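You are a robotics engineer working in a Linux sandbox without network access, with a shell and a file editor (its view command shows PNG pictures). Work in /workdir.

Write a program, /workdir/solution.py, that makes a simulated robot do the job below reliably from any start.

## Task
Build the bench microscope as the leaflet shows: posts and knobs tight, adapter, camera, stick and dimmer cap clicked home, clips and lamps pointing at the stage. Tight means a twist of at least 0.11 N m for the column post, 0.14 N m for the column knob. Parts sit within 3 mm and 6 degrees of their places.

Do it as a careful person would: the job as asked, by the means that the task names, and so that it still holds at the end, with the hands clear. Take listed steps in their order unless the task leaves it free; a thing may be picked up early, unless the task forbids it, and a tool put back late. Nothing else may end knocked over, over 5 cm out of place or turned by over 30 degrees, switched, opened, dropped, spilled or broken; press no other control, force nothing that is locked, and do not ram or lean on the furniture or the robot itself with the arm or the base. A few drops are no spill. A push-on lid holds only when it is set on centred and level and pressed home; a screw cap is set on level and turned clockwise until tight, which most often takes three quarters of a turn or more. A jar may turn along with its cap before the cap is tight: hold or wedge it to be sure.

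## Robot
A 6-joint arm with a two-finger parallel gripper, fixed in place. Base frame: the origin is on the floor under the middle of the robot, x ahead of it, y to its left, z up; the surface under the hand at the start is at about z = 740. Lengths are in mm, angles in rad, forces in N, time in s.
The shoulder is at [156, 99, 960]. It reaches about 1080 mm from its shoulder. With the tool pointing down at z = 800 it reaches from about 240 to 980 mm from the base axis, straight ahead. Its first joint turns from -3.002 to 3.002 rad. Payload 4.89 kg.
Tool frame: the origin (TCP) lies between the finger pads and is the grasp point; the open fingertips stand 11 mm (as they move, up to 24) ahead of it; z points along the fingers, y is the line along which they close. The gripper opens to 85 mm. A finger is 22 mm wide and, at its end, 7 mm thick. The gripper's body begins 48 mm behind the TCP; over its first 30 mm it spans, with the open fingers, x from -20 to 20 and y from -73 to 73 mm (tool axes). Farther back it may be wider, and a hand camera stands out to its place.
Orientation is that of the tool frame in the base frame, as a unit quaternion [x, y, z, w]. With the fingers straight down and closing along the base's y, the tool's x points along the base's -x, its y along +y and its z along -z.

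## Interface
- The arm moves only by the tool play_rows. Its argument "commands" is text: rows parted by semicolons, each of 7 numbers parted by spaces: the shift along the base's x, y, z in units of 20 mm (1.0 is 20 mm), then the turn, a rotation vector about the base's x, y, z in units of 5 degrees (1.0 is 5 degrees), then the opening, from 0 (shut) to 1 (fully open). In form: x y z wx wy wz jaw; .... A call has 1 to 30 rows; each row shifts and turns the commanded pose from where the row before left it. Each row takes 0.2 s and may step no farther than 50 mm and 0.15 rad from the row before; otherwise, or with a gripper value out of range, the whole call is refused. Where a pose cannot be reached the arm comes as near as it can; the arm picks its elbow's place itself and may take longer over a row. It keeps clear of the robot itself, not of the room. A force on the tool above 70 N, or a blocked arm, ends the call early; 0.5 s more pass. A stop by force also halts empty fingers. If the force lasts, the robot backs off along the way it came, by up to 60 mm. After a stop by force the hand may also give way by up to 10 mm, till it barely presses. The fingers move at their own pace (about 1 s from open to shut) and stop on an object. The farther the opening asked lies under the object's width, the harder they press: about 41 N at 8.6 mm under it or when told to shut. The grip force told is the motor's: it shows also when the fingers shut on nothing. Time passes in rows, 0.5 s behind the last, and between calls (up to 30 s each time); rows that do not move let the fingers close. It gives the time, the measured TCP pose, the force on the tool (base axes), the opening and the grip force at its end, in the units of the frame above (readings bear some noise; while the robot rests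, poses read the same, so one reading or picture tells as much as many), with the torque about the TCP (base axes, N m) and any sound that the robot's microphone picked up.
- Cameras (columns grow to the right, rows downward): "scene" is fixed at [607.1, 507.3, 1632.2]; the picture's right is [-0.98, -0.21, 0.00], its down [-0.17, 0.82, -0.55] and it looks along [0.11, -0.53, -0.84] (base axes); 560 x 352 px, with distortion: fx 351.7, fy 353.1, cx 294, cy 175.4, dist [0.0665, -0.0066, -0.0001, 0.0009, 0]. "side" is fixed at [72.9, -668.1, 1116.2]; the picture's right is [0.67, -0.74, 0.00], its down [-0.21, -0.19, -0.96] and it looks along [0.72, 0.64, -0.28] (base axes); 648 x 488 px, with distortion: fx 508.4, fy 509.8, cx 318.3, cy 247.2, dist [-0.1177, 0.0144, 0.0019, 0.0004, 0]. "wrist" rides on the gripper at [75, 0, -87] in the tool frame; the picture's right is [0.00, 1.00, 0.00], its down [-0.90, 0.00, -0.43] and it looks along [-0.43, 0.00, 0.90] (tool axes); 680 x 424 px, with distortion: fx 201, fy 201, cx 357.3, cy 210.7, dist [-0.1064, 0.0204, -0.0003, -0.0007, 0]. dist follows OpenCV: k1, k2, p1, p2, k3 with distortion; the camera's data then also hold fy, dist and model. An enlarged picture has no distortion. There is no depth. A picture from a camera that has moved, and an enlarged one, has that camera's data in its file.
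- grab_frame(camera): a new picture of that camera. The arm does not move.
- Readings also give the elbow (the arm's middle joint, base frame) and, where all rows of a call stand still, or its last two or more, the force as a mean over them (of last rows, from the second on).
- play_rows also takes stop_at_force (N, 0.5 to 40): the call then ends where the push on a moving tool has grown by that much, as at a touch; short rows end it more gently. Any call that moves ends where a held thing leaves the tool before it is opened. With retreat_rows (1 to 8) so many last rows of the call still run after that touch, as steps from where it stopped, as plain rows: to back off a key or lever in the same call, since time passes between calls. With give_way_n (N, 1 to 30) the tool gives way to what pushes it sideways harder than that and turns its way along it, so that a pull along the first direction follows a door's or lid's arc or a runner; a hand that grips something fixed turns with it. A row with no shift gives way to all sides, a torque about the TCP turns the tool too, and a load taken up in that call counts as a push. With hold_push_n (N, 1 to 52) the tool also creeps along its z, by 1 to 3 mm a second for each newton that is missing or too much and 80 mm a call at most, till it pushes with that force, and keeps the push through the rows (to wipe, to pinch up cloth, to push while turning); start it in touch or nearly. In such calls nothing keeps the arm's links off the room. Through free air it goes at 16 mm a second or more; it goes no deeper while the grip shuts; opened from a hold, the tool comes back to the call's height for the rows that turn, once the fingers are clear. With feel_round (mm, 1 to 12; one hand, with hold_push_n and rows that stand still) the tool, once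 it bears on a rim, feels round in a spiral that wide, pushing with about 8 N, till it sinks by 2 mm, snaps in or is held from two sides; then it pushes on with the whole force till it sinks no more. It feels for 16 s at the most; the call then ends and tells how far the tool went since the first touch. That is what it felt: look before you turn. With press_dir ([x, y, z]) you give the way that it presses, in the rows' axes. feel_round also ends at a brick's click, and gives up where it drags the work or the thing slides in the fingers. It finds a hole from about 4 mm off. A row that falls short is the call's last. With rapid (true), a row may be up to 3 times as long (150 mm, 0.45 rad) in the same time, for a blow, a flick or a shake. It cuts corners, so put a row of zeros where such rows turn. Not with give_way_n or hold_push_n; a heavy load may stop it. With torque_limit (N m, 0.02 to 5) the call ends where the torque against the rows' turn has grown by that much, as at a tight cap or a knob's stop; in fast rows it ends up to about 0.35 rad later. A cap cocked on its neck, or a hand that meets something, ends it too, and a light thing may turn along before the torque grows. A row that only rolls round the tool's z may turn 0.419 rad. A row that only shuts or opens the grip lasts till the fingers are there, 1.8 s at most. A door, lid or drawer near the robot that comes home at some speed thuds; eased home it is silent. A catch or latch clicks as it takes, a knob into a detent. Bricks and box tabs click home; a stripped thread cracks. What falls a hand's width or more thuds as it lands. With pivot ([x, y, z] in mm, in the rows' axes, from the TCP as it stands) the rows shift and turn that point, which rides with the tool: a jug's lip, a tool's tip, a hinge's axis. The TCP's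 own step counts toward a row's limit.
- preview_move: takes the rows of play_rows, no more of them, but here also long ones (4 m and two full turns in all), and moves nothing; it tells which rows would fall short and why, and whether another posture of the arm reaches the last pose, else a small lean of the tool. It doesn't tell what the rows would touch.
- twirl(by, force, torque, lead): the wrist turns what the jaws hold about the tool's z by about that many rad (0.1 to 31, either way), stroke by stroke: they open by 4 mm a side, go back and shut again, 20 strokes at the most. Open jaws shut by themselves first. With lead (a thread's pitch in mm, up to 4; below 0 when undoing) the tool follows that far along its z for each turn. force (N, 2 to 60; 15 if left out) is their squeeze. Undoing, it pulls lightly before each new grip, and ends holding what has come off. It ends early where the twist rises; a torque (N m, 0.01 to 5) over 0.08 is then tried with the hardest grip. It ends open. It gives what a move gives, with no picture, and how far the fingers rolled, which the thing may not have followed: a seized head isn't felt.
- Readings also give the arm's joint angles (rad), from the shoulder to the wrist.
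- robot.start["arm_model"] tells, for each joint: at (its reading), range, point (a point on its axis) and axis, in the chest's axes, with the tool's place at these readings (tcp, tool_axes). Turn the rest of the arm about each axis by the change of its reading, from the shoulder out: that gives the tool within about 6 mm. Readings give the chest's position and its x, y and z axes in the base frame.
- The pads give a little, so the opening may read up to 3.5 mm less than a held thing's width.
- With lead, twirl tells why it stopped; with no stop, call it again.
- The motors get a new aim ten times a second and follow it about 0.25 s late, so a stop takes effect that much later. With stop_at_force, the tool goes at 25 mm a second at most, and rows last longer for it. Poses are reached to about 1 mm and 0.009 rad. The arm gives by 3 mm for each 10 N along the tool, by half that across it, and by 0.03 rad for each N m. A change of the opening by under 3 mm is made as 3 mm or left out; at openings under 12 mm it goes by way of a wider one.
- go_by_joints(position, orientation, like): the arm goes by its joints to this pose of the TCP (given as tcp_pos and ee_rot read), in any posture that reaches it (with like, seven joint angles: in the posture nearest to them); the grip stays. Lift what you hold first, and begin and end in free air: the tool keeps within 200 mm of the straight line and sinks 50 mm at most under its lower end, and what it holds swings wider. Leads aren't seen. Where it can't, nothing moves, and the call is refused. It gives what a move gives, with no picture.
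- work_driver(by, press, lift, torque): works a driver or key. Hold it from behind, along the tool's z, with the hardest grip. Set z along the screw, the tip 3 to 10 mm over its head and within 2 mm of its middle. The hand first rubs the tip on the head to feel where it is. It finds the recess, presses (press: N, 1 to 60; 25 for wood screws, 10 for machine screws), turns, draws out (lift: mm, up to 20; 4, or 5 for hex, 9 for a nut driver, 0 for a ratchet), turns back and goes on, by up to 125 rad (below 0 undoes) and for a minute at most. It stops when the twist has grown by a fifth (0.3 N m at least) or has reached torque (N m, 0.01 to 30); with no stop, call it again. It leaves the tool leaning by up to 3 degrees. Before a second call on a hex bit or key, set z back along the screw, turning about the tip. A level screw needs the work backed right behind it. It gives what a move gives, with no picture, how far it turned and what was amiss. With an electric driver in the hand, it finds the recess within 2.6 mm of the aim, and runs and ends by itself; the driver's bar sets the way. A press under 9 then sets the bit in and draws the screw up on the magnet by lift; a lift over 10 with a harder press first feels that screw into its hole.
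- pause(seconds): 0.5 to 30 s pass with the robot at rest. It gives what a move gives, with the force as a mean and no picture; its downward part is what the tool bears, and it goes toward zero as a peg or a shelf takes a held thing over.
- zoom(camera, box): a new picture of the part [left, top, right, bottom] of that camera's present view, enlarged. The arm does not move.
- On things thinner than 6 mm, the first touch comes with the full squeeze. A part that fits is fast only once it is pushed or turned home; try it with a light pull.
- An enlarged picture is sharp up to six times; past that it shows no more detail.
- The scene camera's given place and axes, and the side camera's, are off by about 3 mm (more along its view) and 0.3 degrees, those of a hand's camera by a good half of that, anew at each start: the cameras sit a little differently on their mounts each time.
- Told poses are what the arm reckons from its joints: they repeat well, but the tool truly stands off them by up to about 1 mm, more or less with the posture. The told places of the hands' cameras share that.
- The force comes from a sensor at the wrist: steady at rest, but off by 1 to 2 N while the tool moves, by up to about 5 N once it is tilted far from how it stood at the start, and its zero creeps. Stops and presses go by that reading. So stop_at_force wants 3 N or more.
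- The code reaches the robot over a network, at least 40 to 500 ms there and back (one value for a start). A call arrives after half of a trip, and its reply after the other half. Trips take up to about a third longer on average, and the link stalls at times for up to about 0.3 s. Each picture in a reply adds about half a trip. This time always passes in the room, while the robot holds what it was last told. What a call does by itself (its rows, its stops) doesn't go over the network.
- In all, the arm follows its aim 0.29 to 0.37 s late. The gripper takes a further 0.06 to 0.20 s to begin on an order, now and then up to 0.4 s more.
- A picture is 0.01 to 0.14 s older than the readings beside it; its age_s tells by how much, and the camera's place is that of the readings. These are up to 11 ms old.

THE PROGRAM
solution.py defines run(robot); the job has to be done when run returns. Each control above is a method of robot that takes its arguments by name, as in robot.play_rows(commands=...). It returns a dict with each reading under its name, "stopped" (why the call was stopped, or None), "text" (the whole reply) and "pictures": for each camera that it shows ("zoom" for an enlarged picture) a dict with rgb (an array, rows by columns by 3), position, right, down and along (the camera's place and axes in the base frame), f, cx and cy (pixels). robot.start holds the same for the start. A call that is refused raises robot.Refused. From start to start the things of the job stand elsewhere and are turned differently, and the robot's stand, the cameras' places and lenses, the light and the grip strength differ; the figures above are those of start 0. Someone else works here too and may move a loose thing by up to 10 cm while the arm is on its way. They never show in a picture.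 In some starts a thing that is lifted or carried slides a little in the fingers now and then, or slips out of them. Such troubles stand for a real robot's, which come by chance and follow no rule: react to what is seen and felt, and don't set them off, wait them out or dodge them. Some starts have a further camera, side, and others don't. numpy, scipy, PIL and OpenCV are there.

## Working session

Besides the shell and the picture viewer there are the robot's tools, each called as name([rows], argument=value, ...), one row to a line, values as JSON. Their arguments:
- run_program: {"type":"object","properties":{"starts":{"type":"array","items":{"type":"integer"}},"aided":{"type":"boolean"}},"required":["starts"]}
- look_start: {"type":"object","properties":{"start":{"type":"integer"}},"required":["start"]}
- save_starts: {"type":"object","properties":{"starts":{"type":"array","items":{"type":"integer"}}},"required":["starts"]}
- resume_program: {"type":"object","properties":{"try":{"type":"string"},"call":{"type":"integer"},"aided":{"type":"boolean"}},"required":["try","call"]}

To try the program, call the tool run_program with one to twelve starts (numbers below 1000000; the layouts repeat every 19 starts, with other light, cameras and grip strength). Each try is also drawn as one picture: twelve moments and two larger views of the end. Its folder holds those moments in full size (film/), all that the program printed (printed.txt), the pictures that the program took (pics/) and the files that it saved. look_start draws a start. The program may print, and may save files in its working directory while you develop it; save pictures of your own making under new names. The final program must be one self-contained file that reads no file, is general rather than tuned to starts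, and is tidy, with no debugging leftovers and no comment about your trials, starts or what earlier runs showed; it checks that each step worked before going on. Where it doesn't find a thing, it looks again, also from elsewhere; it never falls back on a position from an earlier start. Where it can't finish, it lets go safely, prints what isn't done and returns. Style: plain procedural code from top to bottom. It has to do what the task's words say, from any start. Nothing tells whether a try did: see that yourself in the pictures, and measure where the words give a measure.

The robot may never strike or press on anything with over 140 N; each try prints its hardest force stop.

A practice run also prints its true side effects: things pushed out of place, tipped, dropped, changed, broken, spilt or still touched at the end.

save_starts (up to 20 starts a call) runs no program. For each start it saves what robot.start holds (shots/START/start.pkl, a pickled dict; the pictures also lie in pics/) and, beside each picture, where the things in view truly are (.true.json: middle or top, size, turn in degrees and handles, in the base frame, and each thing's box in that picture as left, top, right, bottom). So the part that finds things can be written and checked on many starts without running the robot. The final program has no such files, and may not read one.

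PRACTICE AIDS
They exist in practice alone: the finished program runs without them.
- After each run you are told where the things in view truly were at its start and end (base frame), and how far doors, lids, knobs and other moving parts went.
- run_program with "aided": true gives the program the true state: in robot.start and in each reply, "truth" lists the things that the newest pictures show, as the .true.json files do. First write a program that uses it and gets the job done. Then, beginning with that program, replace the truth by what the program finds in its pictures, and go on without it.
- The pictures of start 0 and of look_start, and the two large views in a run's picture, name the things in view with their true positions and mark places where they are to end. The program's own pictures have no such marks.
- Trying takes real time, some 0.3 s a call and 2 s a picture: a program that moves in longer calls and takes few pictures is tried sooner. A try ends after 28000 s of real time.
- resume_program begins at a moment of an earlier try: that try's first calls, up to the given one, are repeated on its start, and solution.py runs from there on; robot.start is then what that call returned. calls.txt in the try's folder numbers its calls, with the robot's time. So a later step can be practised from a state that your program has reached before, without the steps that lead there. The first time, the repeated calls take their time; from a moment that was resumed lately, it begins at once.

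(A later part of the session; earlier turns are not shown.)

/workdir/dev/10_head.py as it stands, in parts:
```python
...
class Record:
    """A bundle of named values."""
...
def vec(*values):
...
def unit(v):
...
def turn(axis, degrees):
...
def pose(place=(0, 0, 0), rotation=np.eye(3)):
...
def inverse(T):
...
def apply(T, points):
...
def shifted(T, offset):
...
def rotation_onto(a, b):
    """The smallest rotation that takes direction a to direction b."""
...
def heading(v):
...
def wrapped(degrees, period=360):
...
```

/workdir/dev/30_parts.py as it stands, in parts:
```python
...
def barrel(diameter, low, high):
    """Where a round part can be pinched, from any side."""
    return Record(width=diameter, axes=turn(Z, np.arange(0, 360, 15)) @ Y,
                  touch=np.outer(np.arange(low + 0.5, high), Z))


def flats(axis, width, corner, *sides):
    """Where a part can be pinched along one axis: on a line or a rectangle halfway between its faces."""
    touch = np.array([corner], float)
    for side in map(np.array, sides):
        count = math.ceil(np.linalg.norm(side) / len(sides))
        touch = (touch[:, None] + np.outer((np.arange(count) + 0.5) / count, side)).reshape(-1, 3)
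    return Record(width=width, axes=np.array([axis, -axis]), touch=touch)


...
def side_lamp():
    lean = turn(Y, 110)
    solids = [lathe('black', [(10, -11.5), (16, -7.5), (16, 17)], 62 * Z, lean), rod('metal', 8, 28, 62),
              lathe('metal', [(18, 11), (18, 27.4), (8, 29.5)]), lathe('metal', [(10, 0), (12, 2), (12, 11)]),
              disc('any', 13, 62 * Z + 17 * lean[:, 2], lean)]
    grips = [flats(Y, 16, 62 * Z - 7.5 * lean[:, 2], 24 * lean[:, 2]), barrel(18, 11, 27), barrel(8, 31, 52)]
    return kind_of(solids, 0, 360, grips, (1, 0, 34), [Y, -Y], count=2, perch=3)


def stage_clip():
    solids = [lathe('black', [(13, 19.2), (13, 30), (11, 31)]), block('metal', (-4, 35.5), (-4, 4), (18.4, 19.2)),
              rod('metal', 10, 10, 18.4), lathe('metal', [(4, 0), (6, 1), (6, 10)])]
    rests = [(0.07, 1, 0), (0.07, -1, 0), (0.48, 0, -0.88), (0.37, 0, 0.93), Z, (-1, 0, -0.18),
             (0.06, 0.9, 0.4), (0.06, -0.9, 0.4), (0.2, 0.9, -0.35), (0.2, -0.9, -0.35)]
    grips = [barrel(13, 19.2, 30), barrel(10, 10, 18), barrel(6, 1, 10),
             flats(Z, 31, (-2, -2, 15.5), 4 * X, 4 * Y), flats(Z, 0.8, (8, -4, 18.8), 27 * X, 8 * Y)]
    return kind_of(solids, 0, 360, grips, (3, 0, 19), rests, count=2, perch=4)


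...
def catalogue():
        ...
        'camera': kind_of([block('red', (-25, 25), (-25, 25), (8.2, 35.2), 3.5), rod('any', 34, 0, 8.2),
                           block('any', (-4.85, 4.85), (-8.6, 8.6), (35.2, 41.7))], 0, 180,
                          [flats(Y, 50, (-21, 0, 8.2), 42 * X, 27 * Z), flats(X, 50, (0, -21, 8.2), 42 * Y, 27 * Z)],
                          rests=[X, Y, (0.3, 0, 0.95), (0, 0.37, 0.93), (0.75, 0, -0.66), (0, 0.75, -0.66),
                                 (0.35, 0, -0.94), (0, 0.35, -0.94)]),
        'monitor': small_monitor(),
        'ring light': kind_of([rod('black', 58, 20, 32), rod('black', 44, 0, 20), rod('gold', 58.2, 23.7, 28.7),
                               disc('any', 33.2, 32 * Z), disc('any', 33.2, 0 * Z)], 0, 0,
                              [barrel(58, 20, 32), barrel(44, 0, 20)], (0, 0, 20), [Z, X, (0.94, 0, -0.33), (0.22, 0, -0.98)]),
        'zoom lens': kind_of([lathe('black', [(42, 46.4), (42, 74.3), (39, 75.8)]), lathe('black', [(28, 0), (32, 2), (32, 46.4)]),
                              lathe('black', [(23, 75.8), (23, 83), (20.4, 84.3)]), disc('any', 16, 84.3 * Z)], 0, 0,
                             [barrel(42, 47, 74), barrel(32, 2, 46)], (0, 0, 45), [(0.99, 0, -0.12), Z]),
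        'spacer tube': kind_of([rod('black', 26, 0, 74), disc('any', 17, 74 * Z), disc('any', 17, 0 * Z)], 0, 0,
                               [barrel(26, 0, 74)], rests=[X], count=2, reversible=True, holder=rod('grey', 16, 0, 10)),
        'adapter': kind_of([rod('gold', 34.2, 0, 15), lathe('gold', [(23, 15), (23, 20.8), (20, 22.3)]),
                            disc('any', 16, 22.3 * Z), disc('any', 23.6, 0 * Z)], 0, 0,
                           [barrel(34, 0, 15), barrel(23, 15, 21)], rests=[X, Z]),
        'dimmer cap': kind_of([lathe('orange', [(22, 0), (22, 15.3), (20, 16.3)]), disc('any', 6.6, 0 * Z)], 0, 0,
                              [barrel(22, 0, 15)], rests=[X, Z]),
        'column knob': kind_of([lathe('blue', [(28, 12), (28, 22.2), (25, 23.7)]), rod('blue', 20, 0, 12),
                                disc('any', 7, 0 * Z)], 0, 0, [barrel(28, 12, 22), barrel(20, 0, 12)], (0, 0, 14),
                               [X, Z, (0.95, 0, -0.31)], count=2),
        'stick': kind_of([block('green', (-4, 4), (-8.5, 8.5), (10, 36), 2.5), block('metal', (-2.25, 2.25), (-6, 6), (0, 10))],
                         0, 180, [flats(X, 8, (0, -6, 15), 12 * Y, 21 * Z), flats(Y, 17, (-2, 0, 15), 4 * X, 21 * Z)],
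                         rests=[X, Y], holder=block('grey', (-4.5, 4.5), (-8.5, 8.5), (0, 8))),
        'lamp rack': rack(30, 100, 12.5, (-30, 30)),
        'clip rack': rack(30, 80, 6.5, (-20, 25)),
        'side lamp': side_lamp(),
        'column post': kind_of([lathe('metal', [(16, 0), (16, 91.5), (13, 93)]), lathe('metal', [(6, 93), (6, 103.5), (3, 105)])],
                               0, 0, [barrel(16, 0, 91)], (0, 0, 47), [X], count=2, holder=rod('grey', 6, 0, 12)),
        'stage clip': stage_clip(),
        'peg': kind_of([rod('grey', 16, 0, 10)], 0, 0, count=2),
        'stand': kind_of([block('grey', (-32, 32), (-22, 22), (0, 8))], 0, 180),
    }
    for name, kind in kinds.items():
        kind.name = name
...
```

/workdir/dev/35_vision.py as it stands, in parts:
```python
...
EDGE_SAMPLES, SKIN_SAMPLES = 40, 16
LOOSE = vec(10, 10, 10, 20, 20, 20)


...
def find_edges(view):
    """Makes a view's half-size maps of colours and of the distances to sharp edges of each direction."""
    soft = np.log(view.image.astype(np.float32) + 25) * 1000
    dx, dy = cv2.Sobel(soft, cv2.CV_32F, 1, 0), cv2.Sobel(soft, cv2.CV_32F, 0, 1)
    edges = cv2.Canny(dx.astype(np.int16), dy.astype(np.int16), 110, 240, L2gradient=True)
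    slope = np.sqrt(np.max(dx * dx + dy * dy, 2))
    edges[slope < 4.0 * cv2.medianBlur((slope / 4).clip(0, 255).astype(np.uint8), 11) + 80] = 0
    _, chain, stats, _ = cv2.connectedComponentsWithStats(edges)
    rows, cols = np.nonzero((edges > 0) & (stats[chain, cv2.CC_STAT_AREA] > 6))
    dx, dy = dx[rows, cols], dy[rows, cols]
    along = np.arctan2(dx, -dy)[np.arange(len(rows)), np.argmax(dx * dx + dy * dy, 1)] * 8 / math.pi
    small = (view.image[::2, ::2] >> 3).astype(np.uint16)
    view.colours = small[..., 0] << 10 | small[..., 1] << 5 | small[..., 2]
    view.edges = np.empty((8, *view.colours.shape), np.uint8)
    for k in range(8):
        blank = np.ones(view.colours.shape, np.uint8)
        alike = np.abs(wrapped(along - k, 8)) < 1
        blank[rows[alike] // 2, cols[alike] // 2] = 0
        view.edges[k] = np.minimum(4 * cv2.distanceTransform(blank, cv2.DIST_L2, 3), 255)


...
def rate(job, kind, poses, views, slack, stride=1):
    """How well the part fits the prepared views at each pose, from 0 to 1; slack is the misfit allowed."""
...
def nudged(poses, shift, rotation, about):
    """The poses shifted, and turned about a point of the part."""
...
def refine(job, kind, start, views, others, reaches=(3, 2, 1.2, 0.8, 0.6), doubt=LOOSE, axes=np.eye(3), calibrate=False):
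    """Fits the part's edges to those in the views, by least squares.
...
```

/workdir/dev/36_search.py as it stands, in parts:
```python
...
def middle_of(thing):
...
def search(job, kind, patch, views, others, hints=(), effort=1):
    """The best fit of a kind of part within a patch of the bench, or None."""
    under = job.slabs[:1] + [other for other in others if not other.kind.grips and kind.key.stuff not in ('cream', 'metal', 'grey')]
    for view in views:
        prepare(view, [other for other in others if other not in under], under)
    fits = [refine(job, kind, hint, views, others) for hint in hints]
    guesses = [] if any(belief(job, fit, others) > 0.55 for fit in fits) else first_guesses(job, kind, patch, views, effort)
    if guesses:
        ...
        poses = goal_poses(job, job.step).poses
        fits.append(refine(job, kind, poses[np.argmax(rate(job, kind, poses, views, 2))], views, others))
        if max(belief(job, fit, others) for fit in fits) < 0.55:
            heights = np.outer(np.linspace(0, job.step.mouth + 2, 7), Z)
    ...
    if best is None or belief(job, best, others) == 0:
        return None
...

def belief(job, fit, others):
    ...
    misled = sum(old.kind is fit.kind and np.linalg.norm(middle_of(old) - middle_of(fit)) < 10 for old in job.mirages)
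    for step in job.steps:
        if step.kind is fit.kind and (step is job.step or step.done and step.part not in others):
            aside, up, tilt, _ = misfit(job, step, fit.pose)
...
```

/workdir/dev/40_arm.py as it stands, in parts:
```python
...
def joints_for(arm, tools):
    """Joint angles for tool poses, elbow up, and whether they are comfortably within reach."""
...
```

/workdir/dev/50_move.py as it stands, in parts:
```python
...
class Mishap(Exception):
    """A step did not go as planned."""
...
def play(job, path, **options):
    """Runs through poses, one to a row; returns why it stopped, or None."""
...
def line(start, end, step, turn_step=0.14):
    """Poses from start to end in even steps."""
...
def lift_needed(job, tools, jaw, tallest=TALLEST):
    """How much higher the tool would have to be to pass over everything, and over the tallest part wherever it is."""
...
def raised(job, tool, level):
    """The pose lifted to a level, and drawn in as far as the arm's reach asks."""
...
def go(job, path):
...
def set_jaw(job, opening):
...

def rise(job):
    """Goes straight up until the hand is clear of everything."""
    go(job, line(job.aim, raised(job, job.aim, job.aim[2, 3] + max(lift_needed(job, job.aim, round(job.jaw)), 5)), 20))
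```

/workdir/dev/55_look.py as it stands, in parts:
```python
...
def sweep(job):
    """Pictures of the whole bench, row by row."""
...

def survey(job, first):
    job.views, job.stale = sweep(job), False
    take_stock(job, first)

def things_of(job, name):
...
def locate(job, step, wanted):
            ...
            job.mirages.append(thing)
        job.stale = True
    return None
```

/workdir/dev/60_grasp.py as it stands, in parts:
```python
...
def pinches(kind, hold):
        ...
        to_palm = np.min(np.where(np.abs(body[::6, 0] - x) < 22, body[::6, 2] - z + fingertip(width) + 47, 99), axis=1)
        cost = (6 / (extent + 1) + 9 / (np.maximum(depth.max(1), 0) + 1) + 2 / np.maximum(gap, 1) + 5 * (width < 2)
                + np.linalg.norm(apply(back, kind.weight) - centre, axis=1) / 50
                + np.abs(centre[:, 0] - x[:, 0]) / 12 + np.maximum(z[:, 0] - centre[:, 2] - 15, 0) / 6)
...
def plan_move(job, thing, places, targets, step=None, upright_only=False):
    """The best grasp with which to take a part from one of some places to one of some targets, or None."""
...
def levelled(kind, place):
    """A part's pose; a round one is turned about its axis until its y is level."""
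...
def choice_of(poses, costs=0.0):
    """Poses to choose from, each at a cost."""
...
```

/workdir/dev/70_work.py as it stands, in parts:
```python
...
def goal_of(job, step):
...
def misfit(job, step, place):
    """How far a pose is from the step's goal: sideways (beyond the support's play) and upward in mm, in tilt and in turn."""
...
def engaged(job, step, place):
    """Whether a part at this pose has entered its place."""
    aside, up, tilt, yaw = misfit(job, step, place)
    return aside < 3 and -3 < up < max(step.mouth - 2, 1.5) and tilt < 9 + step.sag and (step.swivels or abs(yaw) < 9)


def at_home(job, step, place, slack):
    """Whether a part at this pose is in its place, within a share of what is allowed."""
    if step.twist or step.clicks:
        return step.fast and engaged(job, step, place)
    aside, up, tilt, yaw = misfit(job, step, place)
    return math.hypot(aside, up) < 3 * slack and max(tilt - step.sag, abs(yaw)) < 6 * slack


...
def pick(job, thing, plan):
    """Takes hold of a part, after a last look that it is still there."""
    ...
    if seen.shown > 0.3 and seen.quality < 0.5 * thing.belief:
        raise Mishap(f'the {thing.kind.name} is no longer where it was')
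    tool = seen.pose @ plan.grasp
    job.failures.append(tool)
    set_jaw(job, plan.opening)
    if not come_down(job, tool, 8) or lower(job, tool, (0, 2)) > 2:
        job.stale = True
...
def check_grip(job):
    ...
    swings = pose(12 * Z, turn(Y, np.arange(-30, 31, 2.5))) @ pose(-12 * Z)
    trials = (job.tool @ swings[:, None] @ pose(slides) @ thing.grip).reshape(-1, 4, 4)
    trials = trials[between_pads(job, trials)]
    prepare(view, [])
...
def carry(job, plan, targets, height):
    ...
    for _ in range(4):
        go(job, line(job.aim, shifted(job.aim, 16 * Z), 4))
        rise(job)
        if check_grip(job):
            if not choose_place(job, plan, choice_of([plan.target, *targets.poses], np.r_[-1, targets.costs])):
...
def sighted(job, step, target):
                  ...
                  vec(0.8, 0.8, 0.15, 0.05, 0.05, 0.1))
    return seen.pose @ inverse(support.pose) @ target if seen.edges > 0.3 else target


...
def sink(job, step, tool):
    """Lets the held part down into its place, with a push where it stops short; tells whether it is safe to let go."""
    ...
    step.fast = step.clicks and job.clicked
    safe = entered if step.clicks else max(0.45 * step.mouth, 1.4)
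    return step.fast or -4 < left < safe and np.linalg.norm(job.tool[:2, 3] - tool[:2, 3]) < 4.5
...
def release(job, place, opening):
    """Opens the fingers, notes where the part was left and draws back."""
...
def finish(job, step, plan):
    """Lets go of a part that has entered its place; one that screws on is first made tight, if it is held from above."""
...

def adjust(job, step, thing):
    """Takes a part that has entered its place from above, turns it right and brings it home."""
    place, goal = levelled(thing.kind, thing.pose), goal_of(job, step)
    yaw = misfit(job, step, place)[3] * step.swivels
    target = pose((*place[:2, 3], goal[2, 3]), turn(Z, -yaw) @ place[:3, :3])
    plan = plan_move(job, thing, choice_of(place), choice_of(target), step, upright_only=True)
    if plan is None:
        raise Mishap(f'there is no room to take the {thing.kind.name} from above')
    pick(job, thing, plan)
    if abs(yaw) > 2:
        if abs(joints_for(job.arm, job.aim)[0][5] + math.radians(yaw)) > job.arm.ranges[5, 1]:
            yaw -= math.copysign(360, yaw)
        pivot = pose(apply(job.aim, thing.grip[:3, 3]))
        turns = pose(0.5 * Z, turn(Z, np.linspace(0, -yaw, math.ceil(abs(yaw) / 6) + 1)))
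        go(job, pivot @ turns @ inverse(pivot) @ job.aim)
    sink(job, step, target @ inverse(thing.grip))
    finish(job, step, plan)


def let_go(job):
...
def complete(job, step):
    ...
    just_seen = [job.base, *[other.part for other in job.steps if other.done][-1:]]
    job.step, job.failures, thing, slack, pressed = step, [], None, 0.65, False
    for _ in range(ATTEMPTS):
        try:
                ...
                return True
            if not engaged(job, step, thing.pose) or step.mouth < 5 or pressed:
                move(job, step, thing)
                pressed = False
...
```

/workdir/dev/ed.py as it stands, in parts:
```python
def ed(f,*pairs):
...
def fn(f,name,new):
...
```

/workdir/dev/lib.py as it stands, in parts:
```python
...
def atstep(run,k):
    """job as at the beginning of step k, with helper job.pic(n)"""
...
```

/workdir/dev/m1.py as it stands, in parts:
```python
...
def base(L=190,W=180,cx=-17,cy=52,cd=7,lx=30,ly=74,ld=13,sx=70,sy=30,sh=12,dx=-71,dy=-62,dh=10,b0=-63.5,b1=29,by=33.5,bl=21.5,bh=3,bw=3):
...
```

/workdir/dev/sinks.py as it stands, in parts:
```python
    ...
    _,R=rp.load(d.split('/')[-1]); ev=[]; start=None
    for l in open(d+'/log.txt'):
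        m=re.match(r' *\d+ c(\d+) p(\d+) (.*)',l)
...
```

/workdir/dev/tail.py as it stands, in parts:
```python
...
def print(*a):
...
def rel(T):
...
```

View /tmp/a.png

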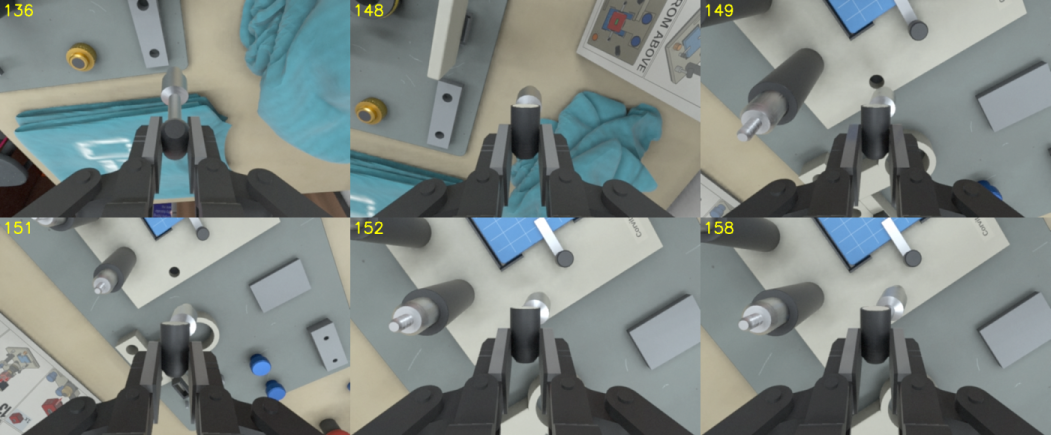

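```bash
cd /workdir/dev; export OMP_NUM_THREADS=1 OPENBLAS_NUM_THREADS=1; cp [0-9][0-9]_*.py bak/
cat > e.py <<'E'
from ed import *
ed('30_parts.py',
"""    return Record(width=diameter, axes=turn(Z, np.arange(0, 360, 15)) @ Y,
""","""    return Record(width=diameter, axes=turn(Z, np.arange(0, 360, 15)) @ Y, rolls=Z, risk=0,
""",
'''def flats(axis, width, corner, *sides):
    """Where a part can be pinched along one axis: on a line or a rectangle halfway between its faces."""
''','''def flats(axis, width, corner, *sides, risk=0):
    """Where a part can be pinched along one axis: on a rectangle halfway between its faces, or on a line that it may roll about."""
''',
"    return Record(width=width, axes=np.array([axis, -axis]), touch=touch)\n",
'''    return Record(width=width, axes=np.array([axis, -axis]), touch=touch, rolls=unit(side) * (len(sides) == 1), risk=risk)


def ends(length, across, risk=3):
    """Where a round part can be pinched from end to end; across is the diameter of the smaller face."""
    return flats(Z, length, (-0.35 * across, -0.35 * across, length / 2), 0.7 * across * X, 0.7 * across * Y, risk=risk)
''',
"    grips = [flats(Y, 16, 62 * Z - 7.5 * lean[:, 2], 24 * lean[:, 2]), barrel(18, 11, 27), barrel(8, 31, 52)]\n",
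"    grips = [flats(Y, 16, 62 * Z - 7.5 * lean[:, 2], 24 * lean[:, 2], risk=3), barrel(18, 11, 27), barrel(8, 31, 52),\n             flats(Z, 72, (-6, -2, 36), 4 * X, 4 * Y, risk=3)]\n",
"flats(Z, 31, (-2, -2, 15.5), 4 * X, 4 * Y), flats(Z, 0.8, (8, -4, 18.8), 27 * X, 8 * Y)]","ends(31, 5.5, 0), flats(Z, 0.8, (8, -4, 18.8), 27 * X, 8 * Y, risk=5)]",
"[barrel(58, 20, 32), barrel(44, 0, 20)]","[barrel(58, 20, 32), barrel(44, 0, 20), ends(32, 44)]",
"[barrel(26, 0, 74)]","[barrel(26, 0, 74), ends(74, 26)]",
"[barrel(34, 0, 15), barrel(23, 15, 21)]","[barrel(34, 0, 15), barrel(23, 15, 21), ends(22.3, 20)]",
"[barrel(22, 0, 15)]","[barrel(22, 0, 15), ends(16.3, 20)]",
"[barrel(28, 12, 22), barrel(20, 0, 12)]","[barrel(28, 12, 22), barrel(20, 0, 12), ends(23.7, 20)]",
"flats(Y, 17, (-2, 0, 15), 4 * X, 21 * Z)]","flats(Y, 17, (-2, 0, 15), 4 * X, 21 * Z), ends(36, 6)]")
ed('60_grasp.py'," + 5 * (width < 2)\n"," + hold.grip.risk\n")
ed('35_vision.py',"LOOSE = vec(10, 10, 10, 20, 20, 20)\n","LOOSE, LEVEL = vec(10, 10, 10, 20, 20, 20), vec(10, 10, 10, 1, 1, 20)\n",
"np.minimum(4 * cv2.distanceTransform(blank, cv2.DIST_L2, 3), 255)","4 * np.minimum(cv2.distanceTransform(blank, cv2.DIST_L2, 3), 63)")
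ed('36_search.py',"    fits = [refine(job, kind, hint, views, others) for hint in hints]\n","    fits = [refine(job, kind, hint, views, others, doubt=doubt) for hint in hints for doubt in (LOOSE, LEVEL)]\n",
"        fits.append(refine(job, kind, poses[np.argmax(rate(job, kind, poses, views, 2))], views, others))\n",
"        home = poses[np.argmax(rate(job, kind, poses, views, 2))]\n        fits += [refine(job, kind, home, views, others, doubt=doubt) for doubt in (LOOSE, LEVEL)]\n")
fn('50_move.py','rise','''
def rise(job):
    """Goes straight up until the hand is clear of everything; lets go of what turns out to be held fast."""
    start = job.aim
    if job.held and all(play(job, shifted(start, np.outer([1, 2.5, 4, 5.5, 8, 12, 16], Z)), stop_at_force=force) for force in (8, 11)):
        play(job, [start])
        name = job.held.kind.name
        release(job, start @ job.held.grip, min(job.width + 10, 85))
        raise Mishap(f'the {name} does not come free')
    go(job, line(job.aim, raised(job, job.aim, job.aim[2, 3] + max(lift_needed(job, job.aim, round(job.jaw)), 5)), 20))
''')
ed('55_look.py','''def survey(job, first):
    job.views, job.stale = sweep(job), False
''','''def follow_base(job):
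    """If the sweep's pictures show that the base plate has been moved, moves all that is built on it along."""
    built, old = [job.base] + [step.part for step in job.steps if step.done], job.base.pose
    stays = refine(job, job.base.kind, old, job.views, built[1:], (1, 0.8), vec(0.5, 0.5, 0.01, 0.01, 0.01, 0.3))
    if stays.edges > 0.45:
        return
    job.slabs.pop()
    found = search(job, job.base.kind, (old[:3, 3], 120, 120), job.views, []) or stays
    job.slabs.append(job.base)
    yaw = heading(old[:3, 0]) + wrapped(heading(found.pose[:3, 0]) - heading(old[:3, 0]), 90)
    fit = refine(job, job.base.kind, pose((*middle_of(found)[:2], old[2, 3]), turn(Z, yaw)), job.views, [], (6, 4, 3, 2, 1.2, 0.8),
                 vec(10, 10, 0.01, 0.01, 0.01, 10))
    if fit.edges > stays.edges + 0.1:
        for thing in built:
            thing.pose = fit.pose @ inverse(old) @ thing.pose


def survey(job, first):
    job.views, job.stale = sweep(job), False
    follow_base(job)
''')
ed('70_work.py',
'''    if step.twist or step.clicks:
        return step.fast and engaged(job, step, place)
    aside, up, tilt, yaw = misfit(job, step, place)
    return math.hypot(aside, up) < 3 * slack and max(tilt - step.sag, abs(yaw)) < 6 * slack
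''','''    aside, up, tilt, yaw = misfit(job, step, place)
    if step.twist or step.clicks:
        return step.fast and aside < 6 and abs(up) < 4.5 and tilt < 20
    return math.hypot(aside, up) < 3 * slack and abs(yaw) < 6 * slack and tilt < 4.5 + step.sag
''',
"        raise Mishap(f'the {thing.kind.name} is no longer where it was')","        job.stale = True\n        raise Mishap(f'the {thing.kind.name} is no longer where it was')",
"        set_jaw(job, plan.opening)\n        raise Mishap(f'the fingers did not close","        job.stale = True\n        set_jaw(job, plan.opening)\n        raise Mishap(f'the fingers did not close",
"        go(job, line(job.aim, shifted(job.aim, 16 * Z), 4))\n        rise(job)\n","        rise(job)\n",
"""    trials = (job.tool @ swings[:, None] @ pose(slides) @ thing.grip).reshape(-1, 4, 4)
""","""    about = pose(thing.pinch.touch.mean(0))
    rolls = about @ pose(rotation=turn(thing.pinch.rolls, np.arange(-15, 16, 3) if job.step.swivels else [0])) @ inverse(about)
    trials = (job.tool @ swings[:, None, None] @ pose(slides)[:, None] @ thing.grip @ rolls).reshape(-1, 4, 4)
""",
"    return seen.pose @ inverse(support.pose) @ target if seen.edges > 0.3 else target\n",
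"""    if seen.edges < 0.25 and seen.shown > 0.15 and not job.failures:
        job.failures.append(job.tool)
        job.stale = True
        raise Mishap(f'the {support.kind.name} is no longer where it was')
    return seen.pose @ inverse(support.pose) @ target if seen.edges > 0.3 else target
""",
"max(0.45 * step.mouth, 1.4)","max((0.55 if step.twist else 0.45) * step.mouth, 1.4)",
"    job.step, job.failures, thing, slack, pressed = step, [], None, 0.65, False\n","    job.step, job.failures, step.done, thing, slack, pressed = step, [], False, None, 0.65, False\n",
"            if not engaged(job, step, thing.pose) or step.mouth < 5 or pressed:\n","            step.fast = False\n            if not engaged(job, step, thing.pose) or step.mouth < 5 or pressed:\n",
"        for step in job.steps:\n            if not complete","        # The monitor stands loosely in its slot, so it is looked at again when the stick has been pressed in.\n        for step in job.steps + [job.steps[-2]]:\n            if not complete")
fn('70_work.py','adjust','''
def adjust(job, step, thing):
    """Takes a part that has entered its place from above, sets it straight, turns it right and brings it home."""
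    place, waist = levelled(thing.kind, thing.pose), step.mouth / 2 * Z
    yaw, straighten = misfit(job, step, place)[3] * step.swivels, rotation_onto(place[:3, 2], Z)
    target = nudged(place, 0, turn(Z, -yaw) @ straighten, waist)
    target[2, 3] = goal_of(job, step)[2, 3]
    plan = plan_move(job, thing, choice_of(place), choice_of(target), step, upright_only=True)
    if plan is None:
        raise Mishap(f'there is no room to take the {thing.kind.name} from above')
    pick(job, thing, plan)
    if abs(joints_for(job.arm, job.aim)[0][5] + math.radians(yaw)) > job.arm.ranges[5, 1]:
        yaw -= math.copysign(360, yaw)
    pivot, straight = pose(apply(job.aim @ thing.grip, waist)), line(np.eye(4), pose(0.5 * Z, straighten), 1, 0.04)
    turns = pose(rotation=turn(Z, np.linspace(0, -yaw, math.ceil(abs(yaw) / 6) + 1))) @ straight[-1]
    go(job, pivot @ np.vstack([straight, turns]) @ inverse(pivot) @ job.aim)
    sink(job, step, target @ inverse(thing.grip))
    finish(job, step, plan)
''')
E
python e.py && cat > e.py <<'E'
from lib import *
job=atstep('019_start40',9); th=things_of(job,'side lamp')[0]
for run,pics in (('019_start44',[156,157]),('019_start43',[141,142])):
    job=atstep(run,11); step=job.step; views=[job.pic(n) for n in pics]; g=goal_of(job,step); k=step.kind
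    others=[t for t in job.things if t.kind is not k]
    f3=search(job,k,(apply(g,k.key.middle),25,25),views,others,[g]); print(job.rel(f3.pose),f3.edges,f3.colour,f3.belief)
# base following
for run,k,pics in (('019_start43',11,range(144,169)),('019_start44',11,range(159,184)),('019_start46',15,None),('019_start40',14,None),('019_start41',15,None)):
    job=atstep(run,k)
    if pics is None:
        import re
        L=open(job.d+'/log.txt').read(); L=L[L.index('STEP %d '%k):]; p=int(re.search(r' p(\d+) STOCK',L).group(1)); pics=range(p-24,p+1)
    job.views=[job.pic(n) for n in pics]; old=job.base.pose; built=[s.part for s in job.steps if s.done]
    e=refine(job, job.base.kind, old, job.views, built, (1, 0.8), vec(0.5, 0.5, 0.01, 0.01, 0.01, 0.3)).edges
    t0=time.time(); follow_base(job); print(run,'stay %.2f'%e,(job.base.pose-old)[:3,3].round(1),heading(job.base.pose[:3,0]).round(1),'%.1fs'%(time.time()-t0))
E
python e.py
```

```text
(69.2 -29.6 94.8 t0.3 y3) 0.8201297717164452 0.8579327618634259 0.7327445930304444
(68.3 -28.5 94.8 t0.3 y-0) 0.8566737175525588 0.8558652430404852 0.7640663739977772
019_start43 stay 0.15 [-41.3  -7.    0. ] 1.7 3.7s
019_start44 stay 0.07 [-45.7 -15.4   0. ] 0.8 3.6s
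019_start46 stay 0.84 [0. 0. 0.] 0.0 0.2s
019_start40 stay 0.78 [0. 0. 0.] 0.0 0.1s
019_start41 stay 0.83 [0. 0. 0.] -0.0 0.1s
```

```bash
cd /workdir/dev; ls; wc -l [0-9]*.py
```

```text
10_head.py
20_solids.py
30_parts.py
35_vision.py
36_search.py
40_arm.py
45_room.py
50_move.py
55_look.py
60_grasp.py
70_work.py
bak
build.sh
cal.pkl
cal0.pkl
cs.pkl
cs.py
cs2.py
cu.py
dimfit.py
dims.py
e.py
e0.py
e1.py
ed.py
exp.py
geo.py
gt.py
lg.sh
lib.py
limits.txt
m1.py
m2.py
m3.py
m4.py
mont.py
old_solids.py
ortho.py
prof.py
pv.py
resume.txt
rp.py
sinks.py
sm.sh
t1.py
t2.py
t3.py
t4.py
t5.py
tail.py
tri.py
x0.py
x1.py
    89 10_head.py
   136 20_solids.py
   199 30_parts.py
   249 35_vision.py
   140 36_search.py
    49 40_arm.py
   118 45_room.py
   138 50_move.py
   246 55_look.py
   211 60_grasp.py
   387 70_work.py
  1962 total
```

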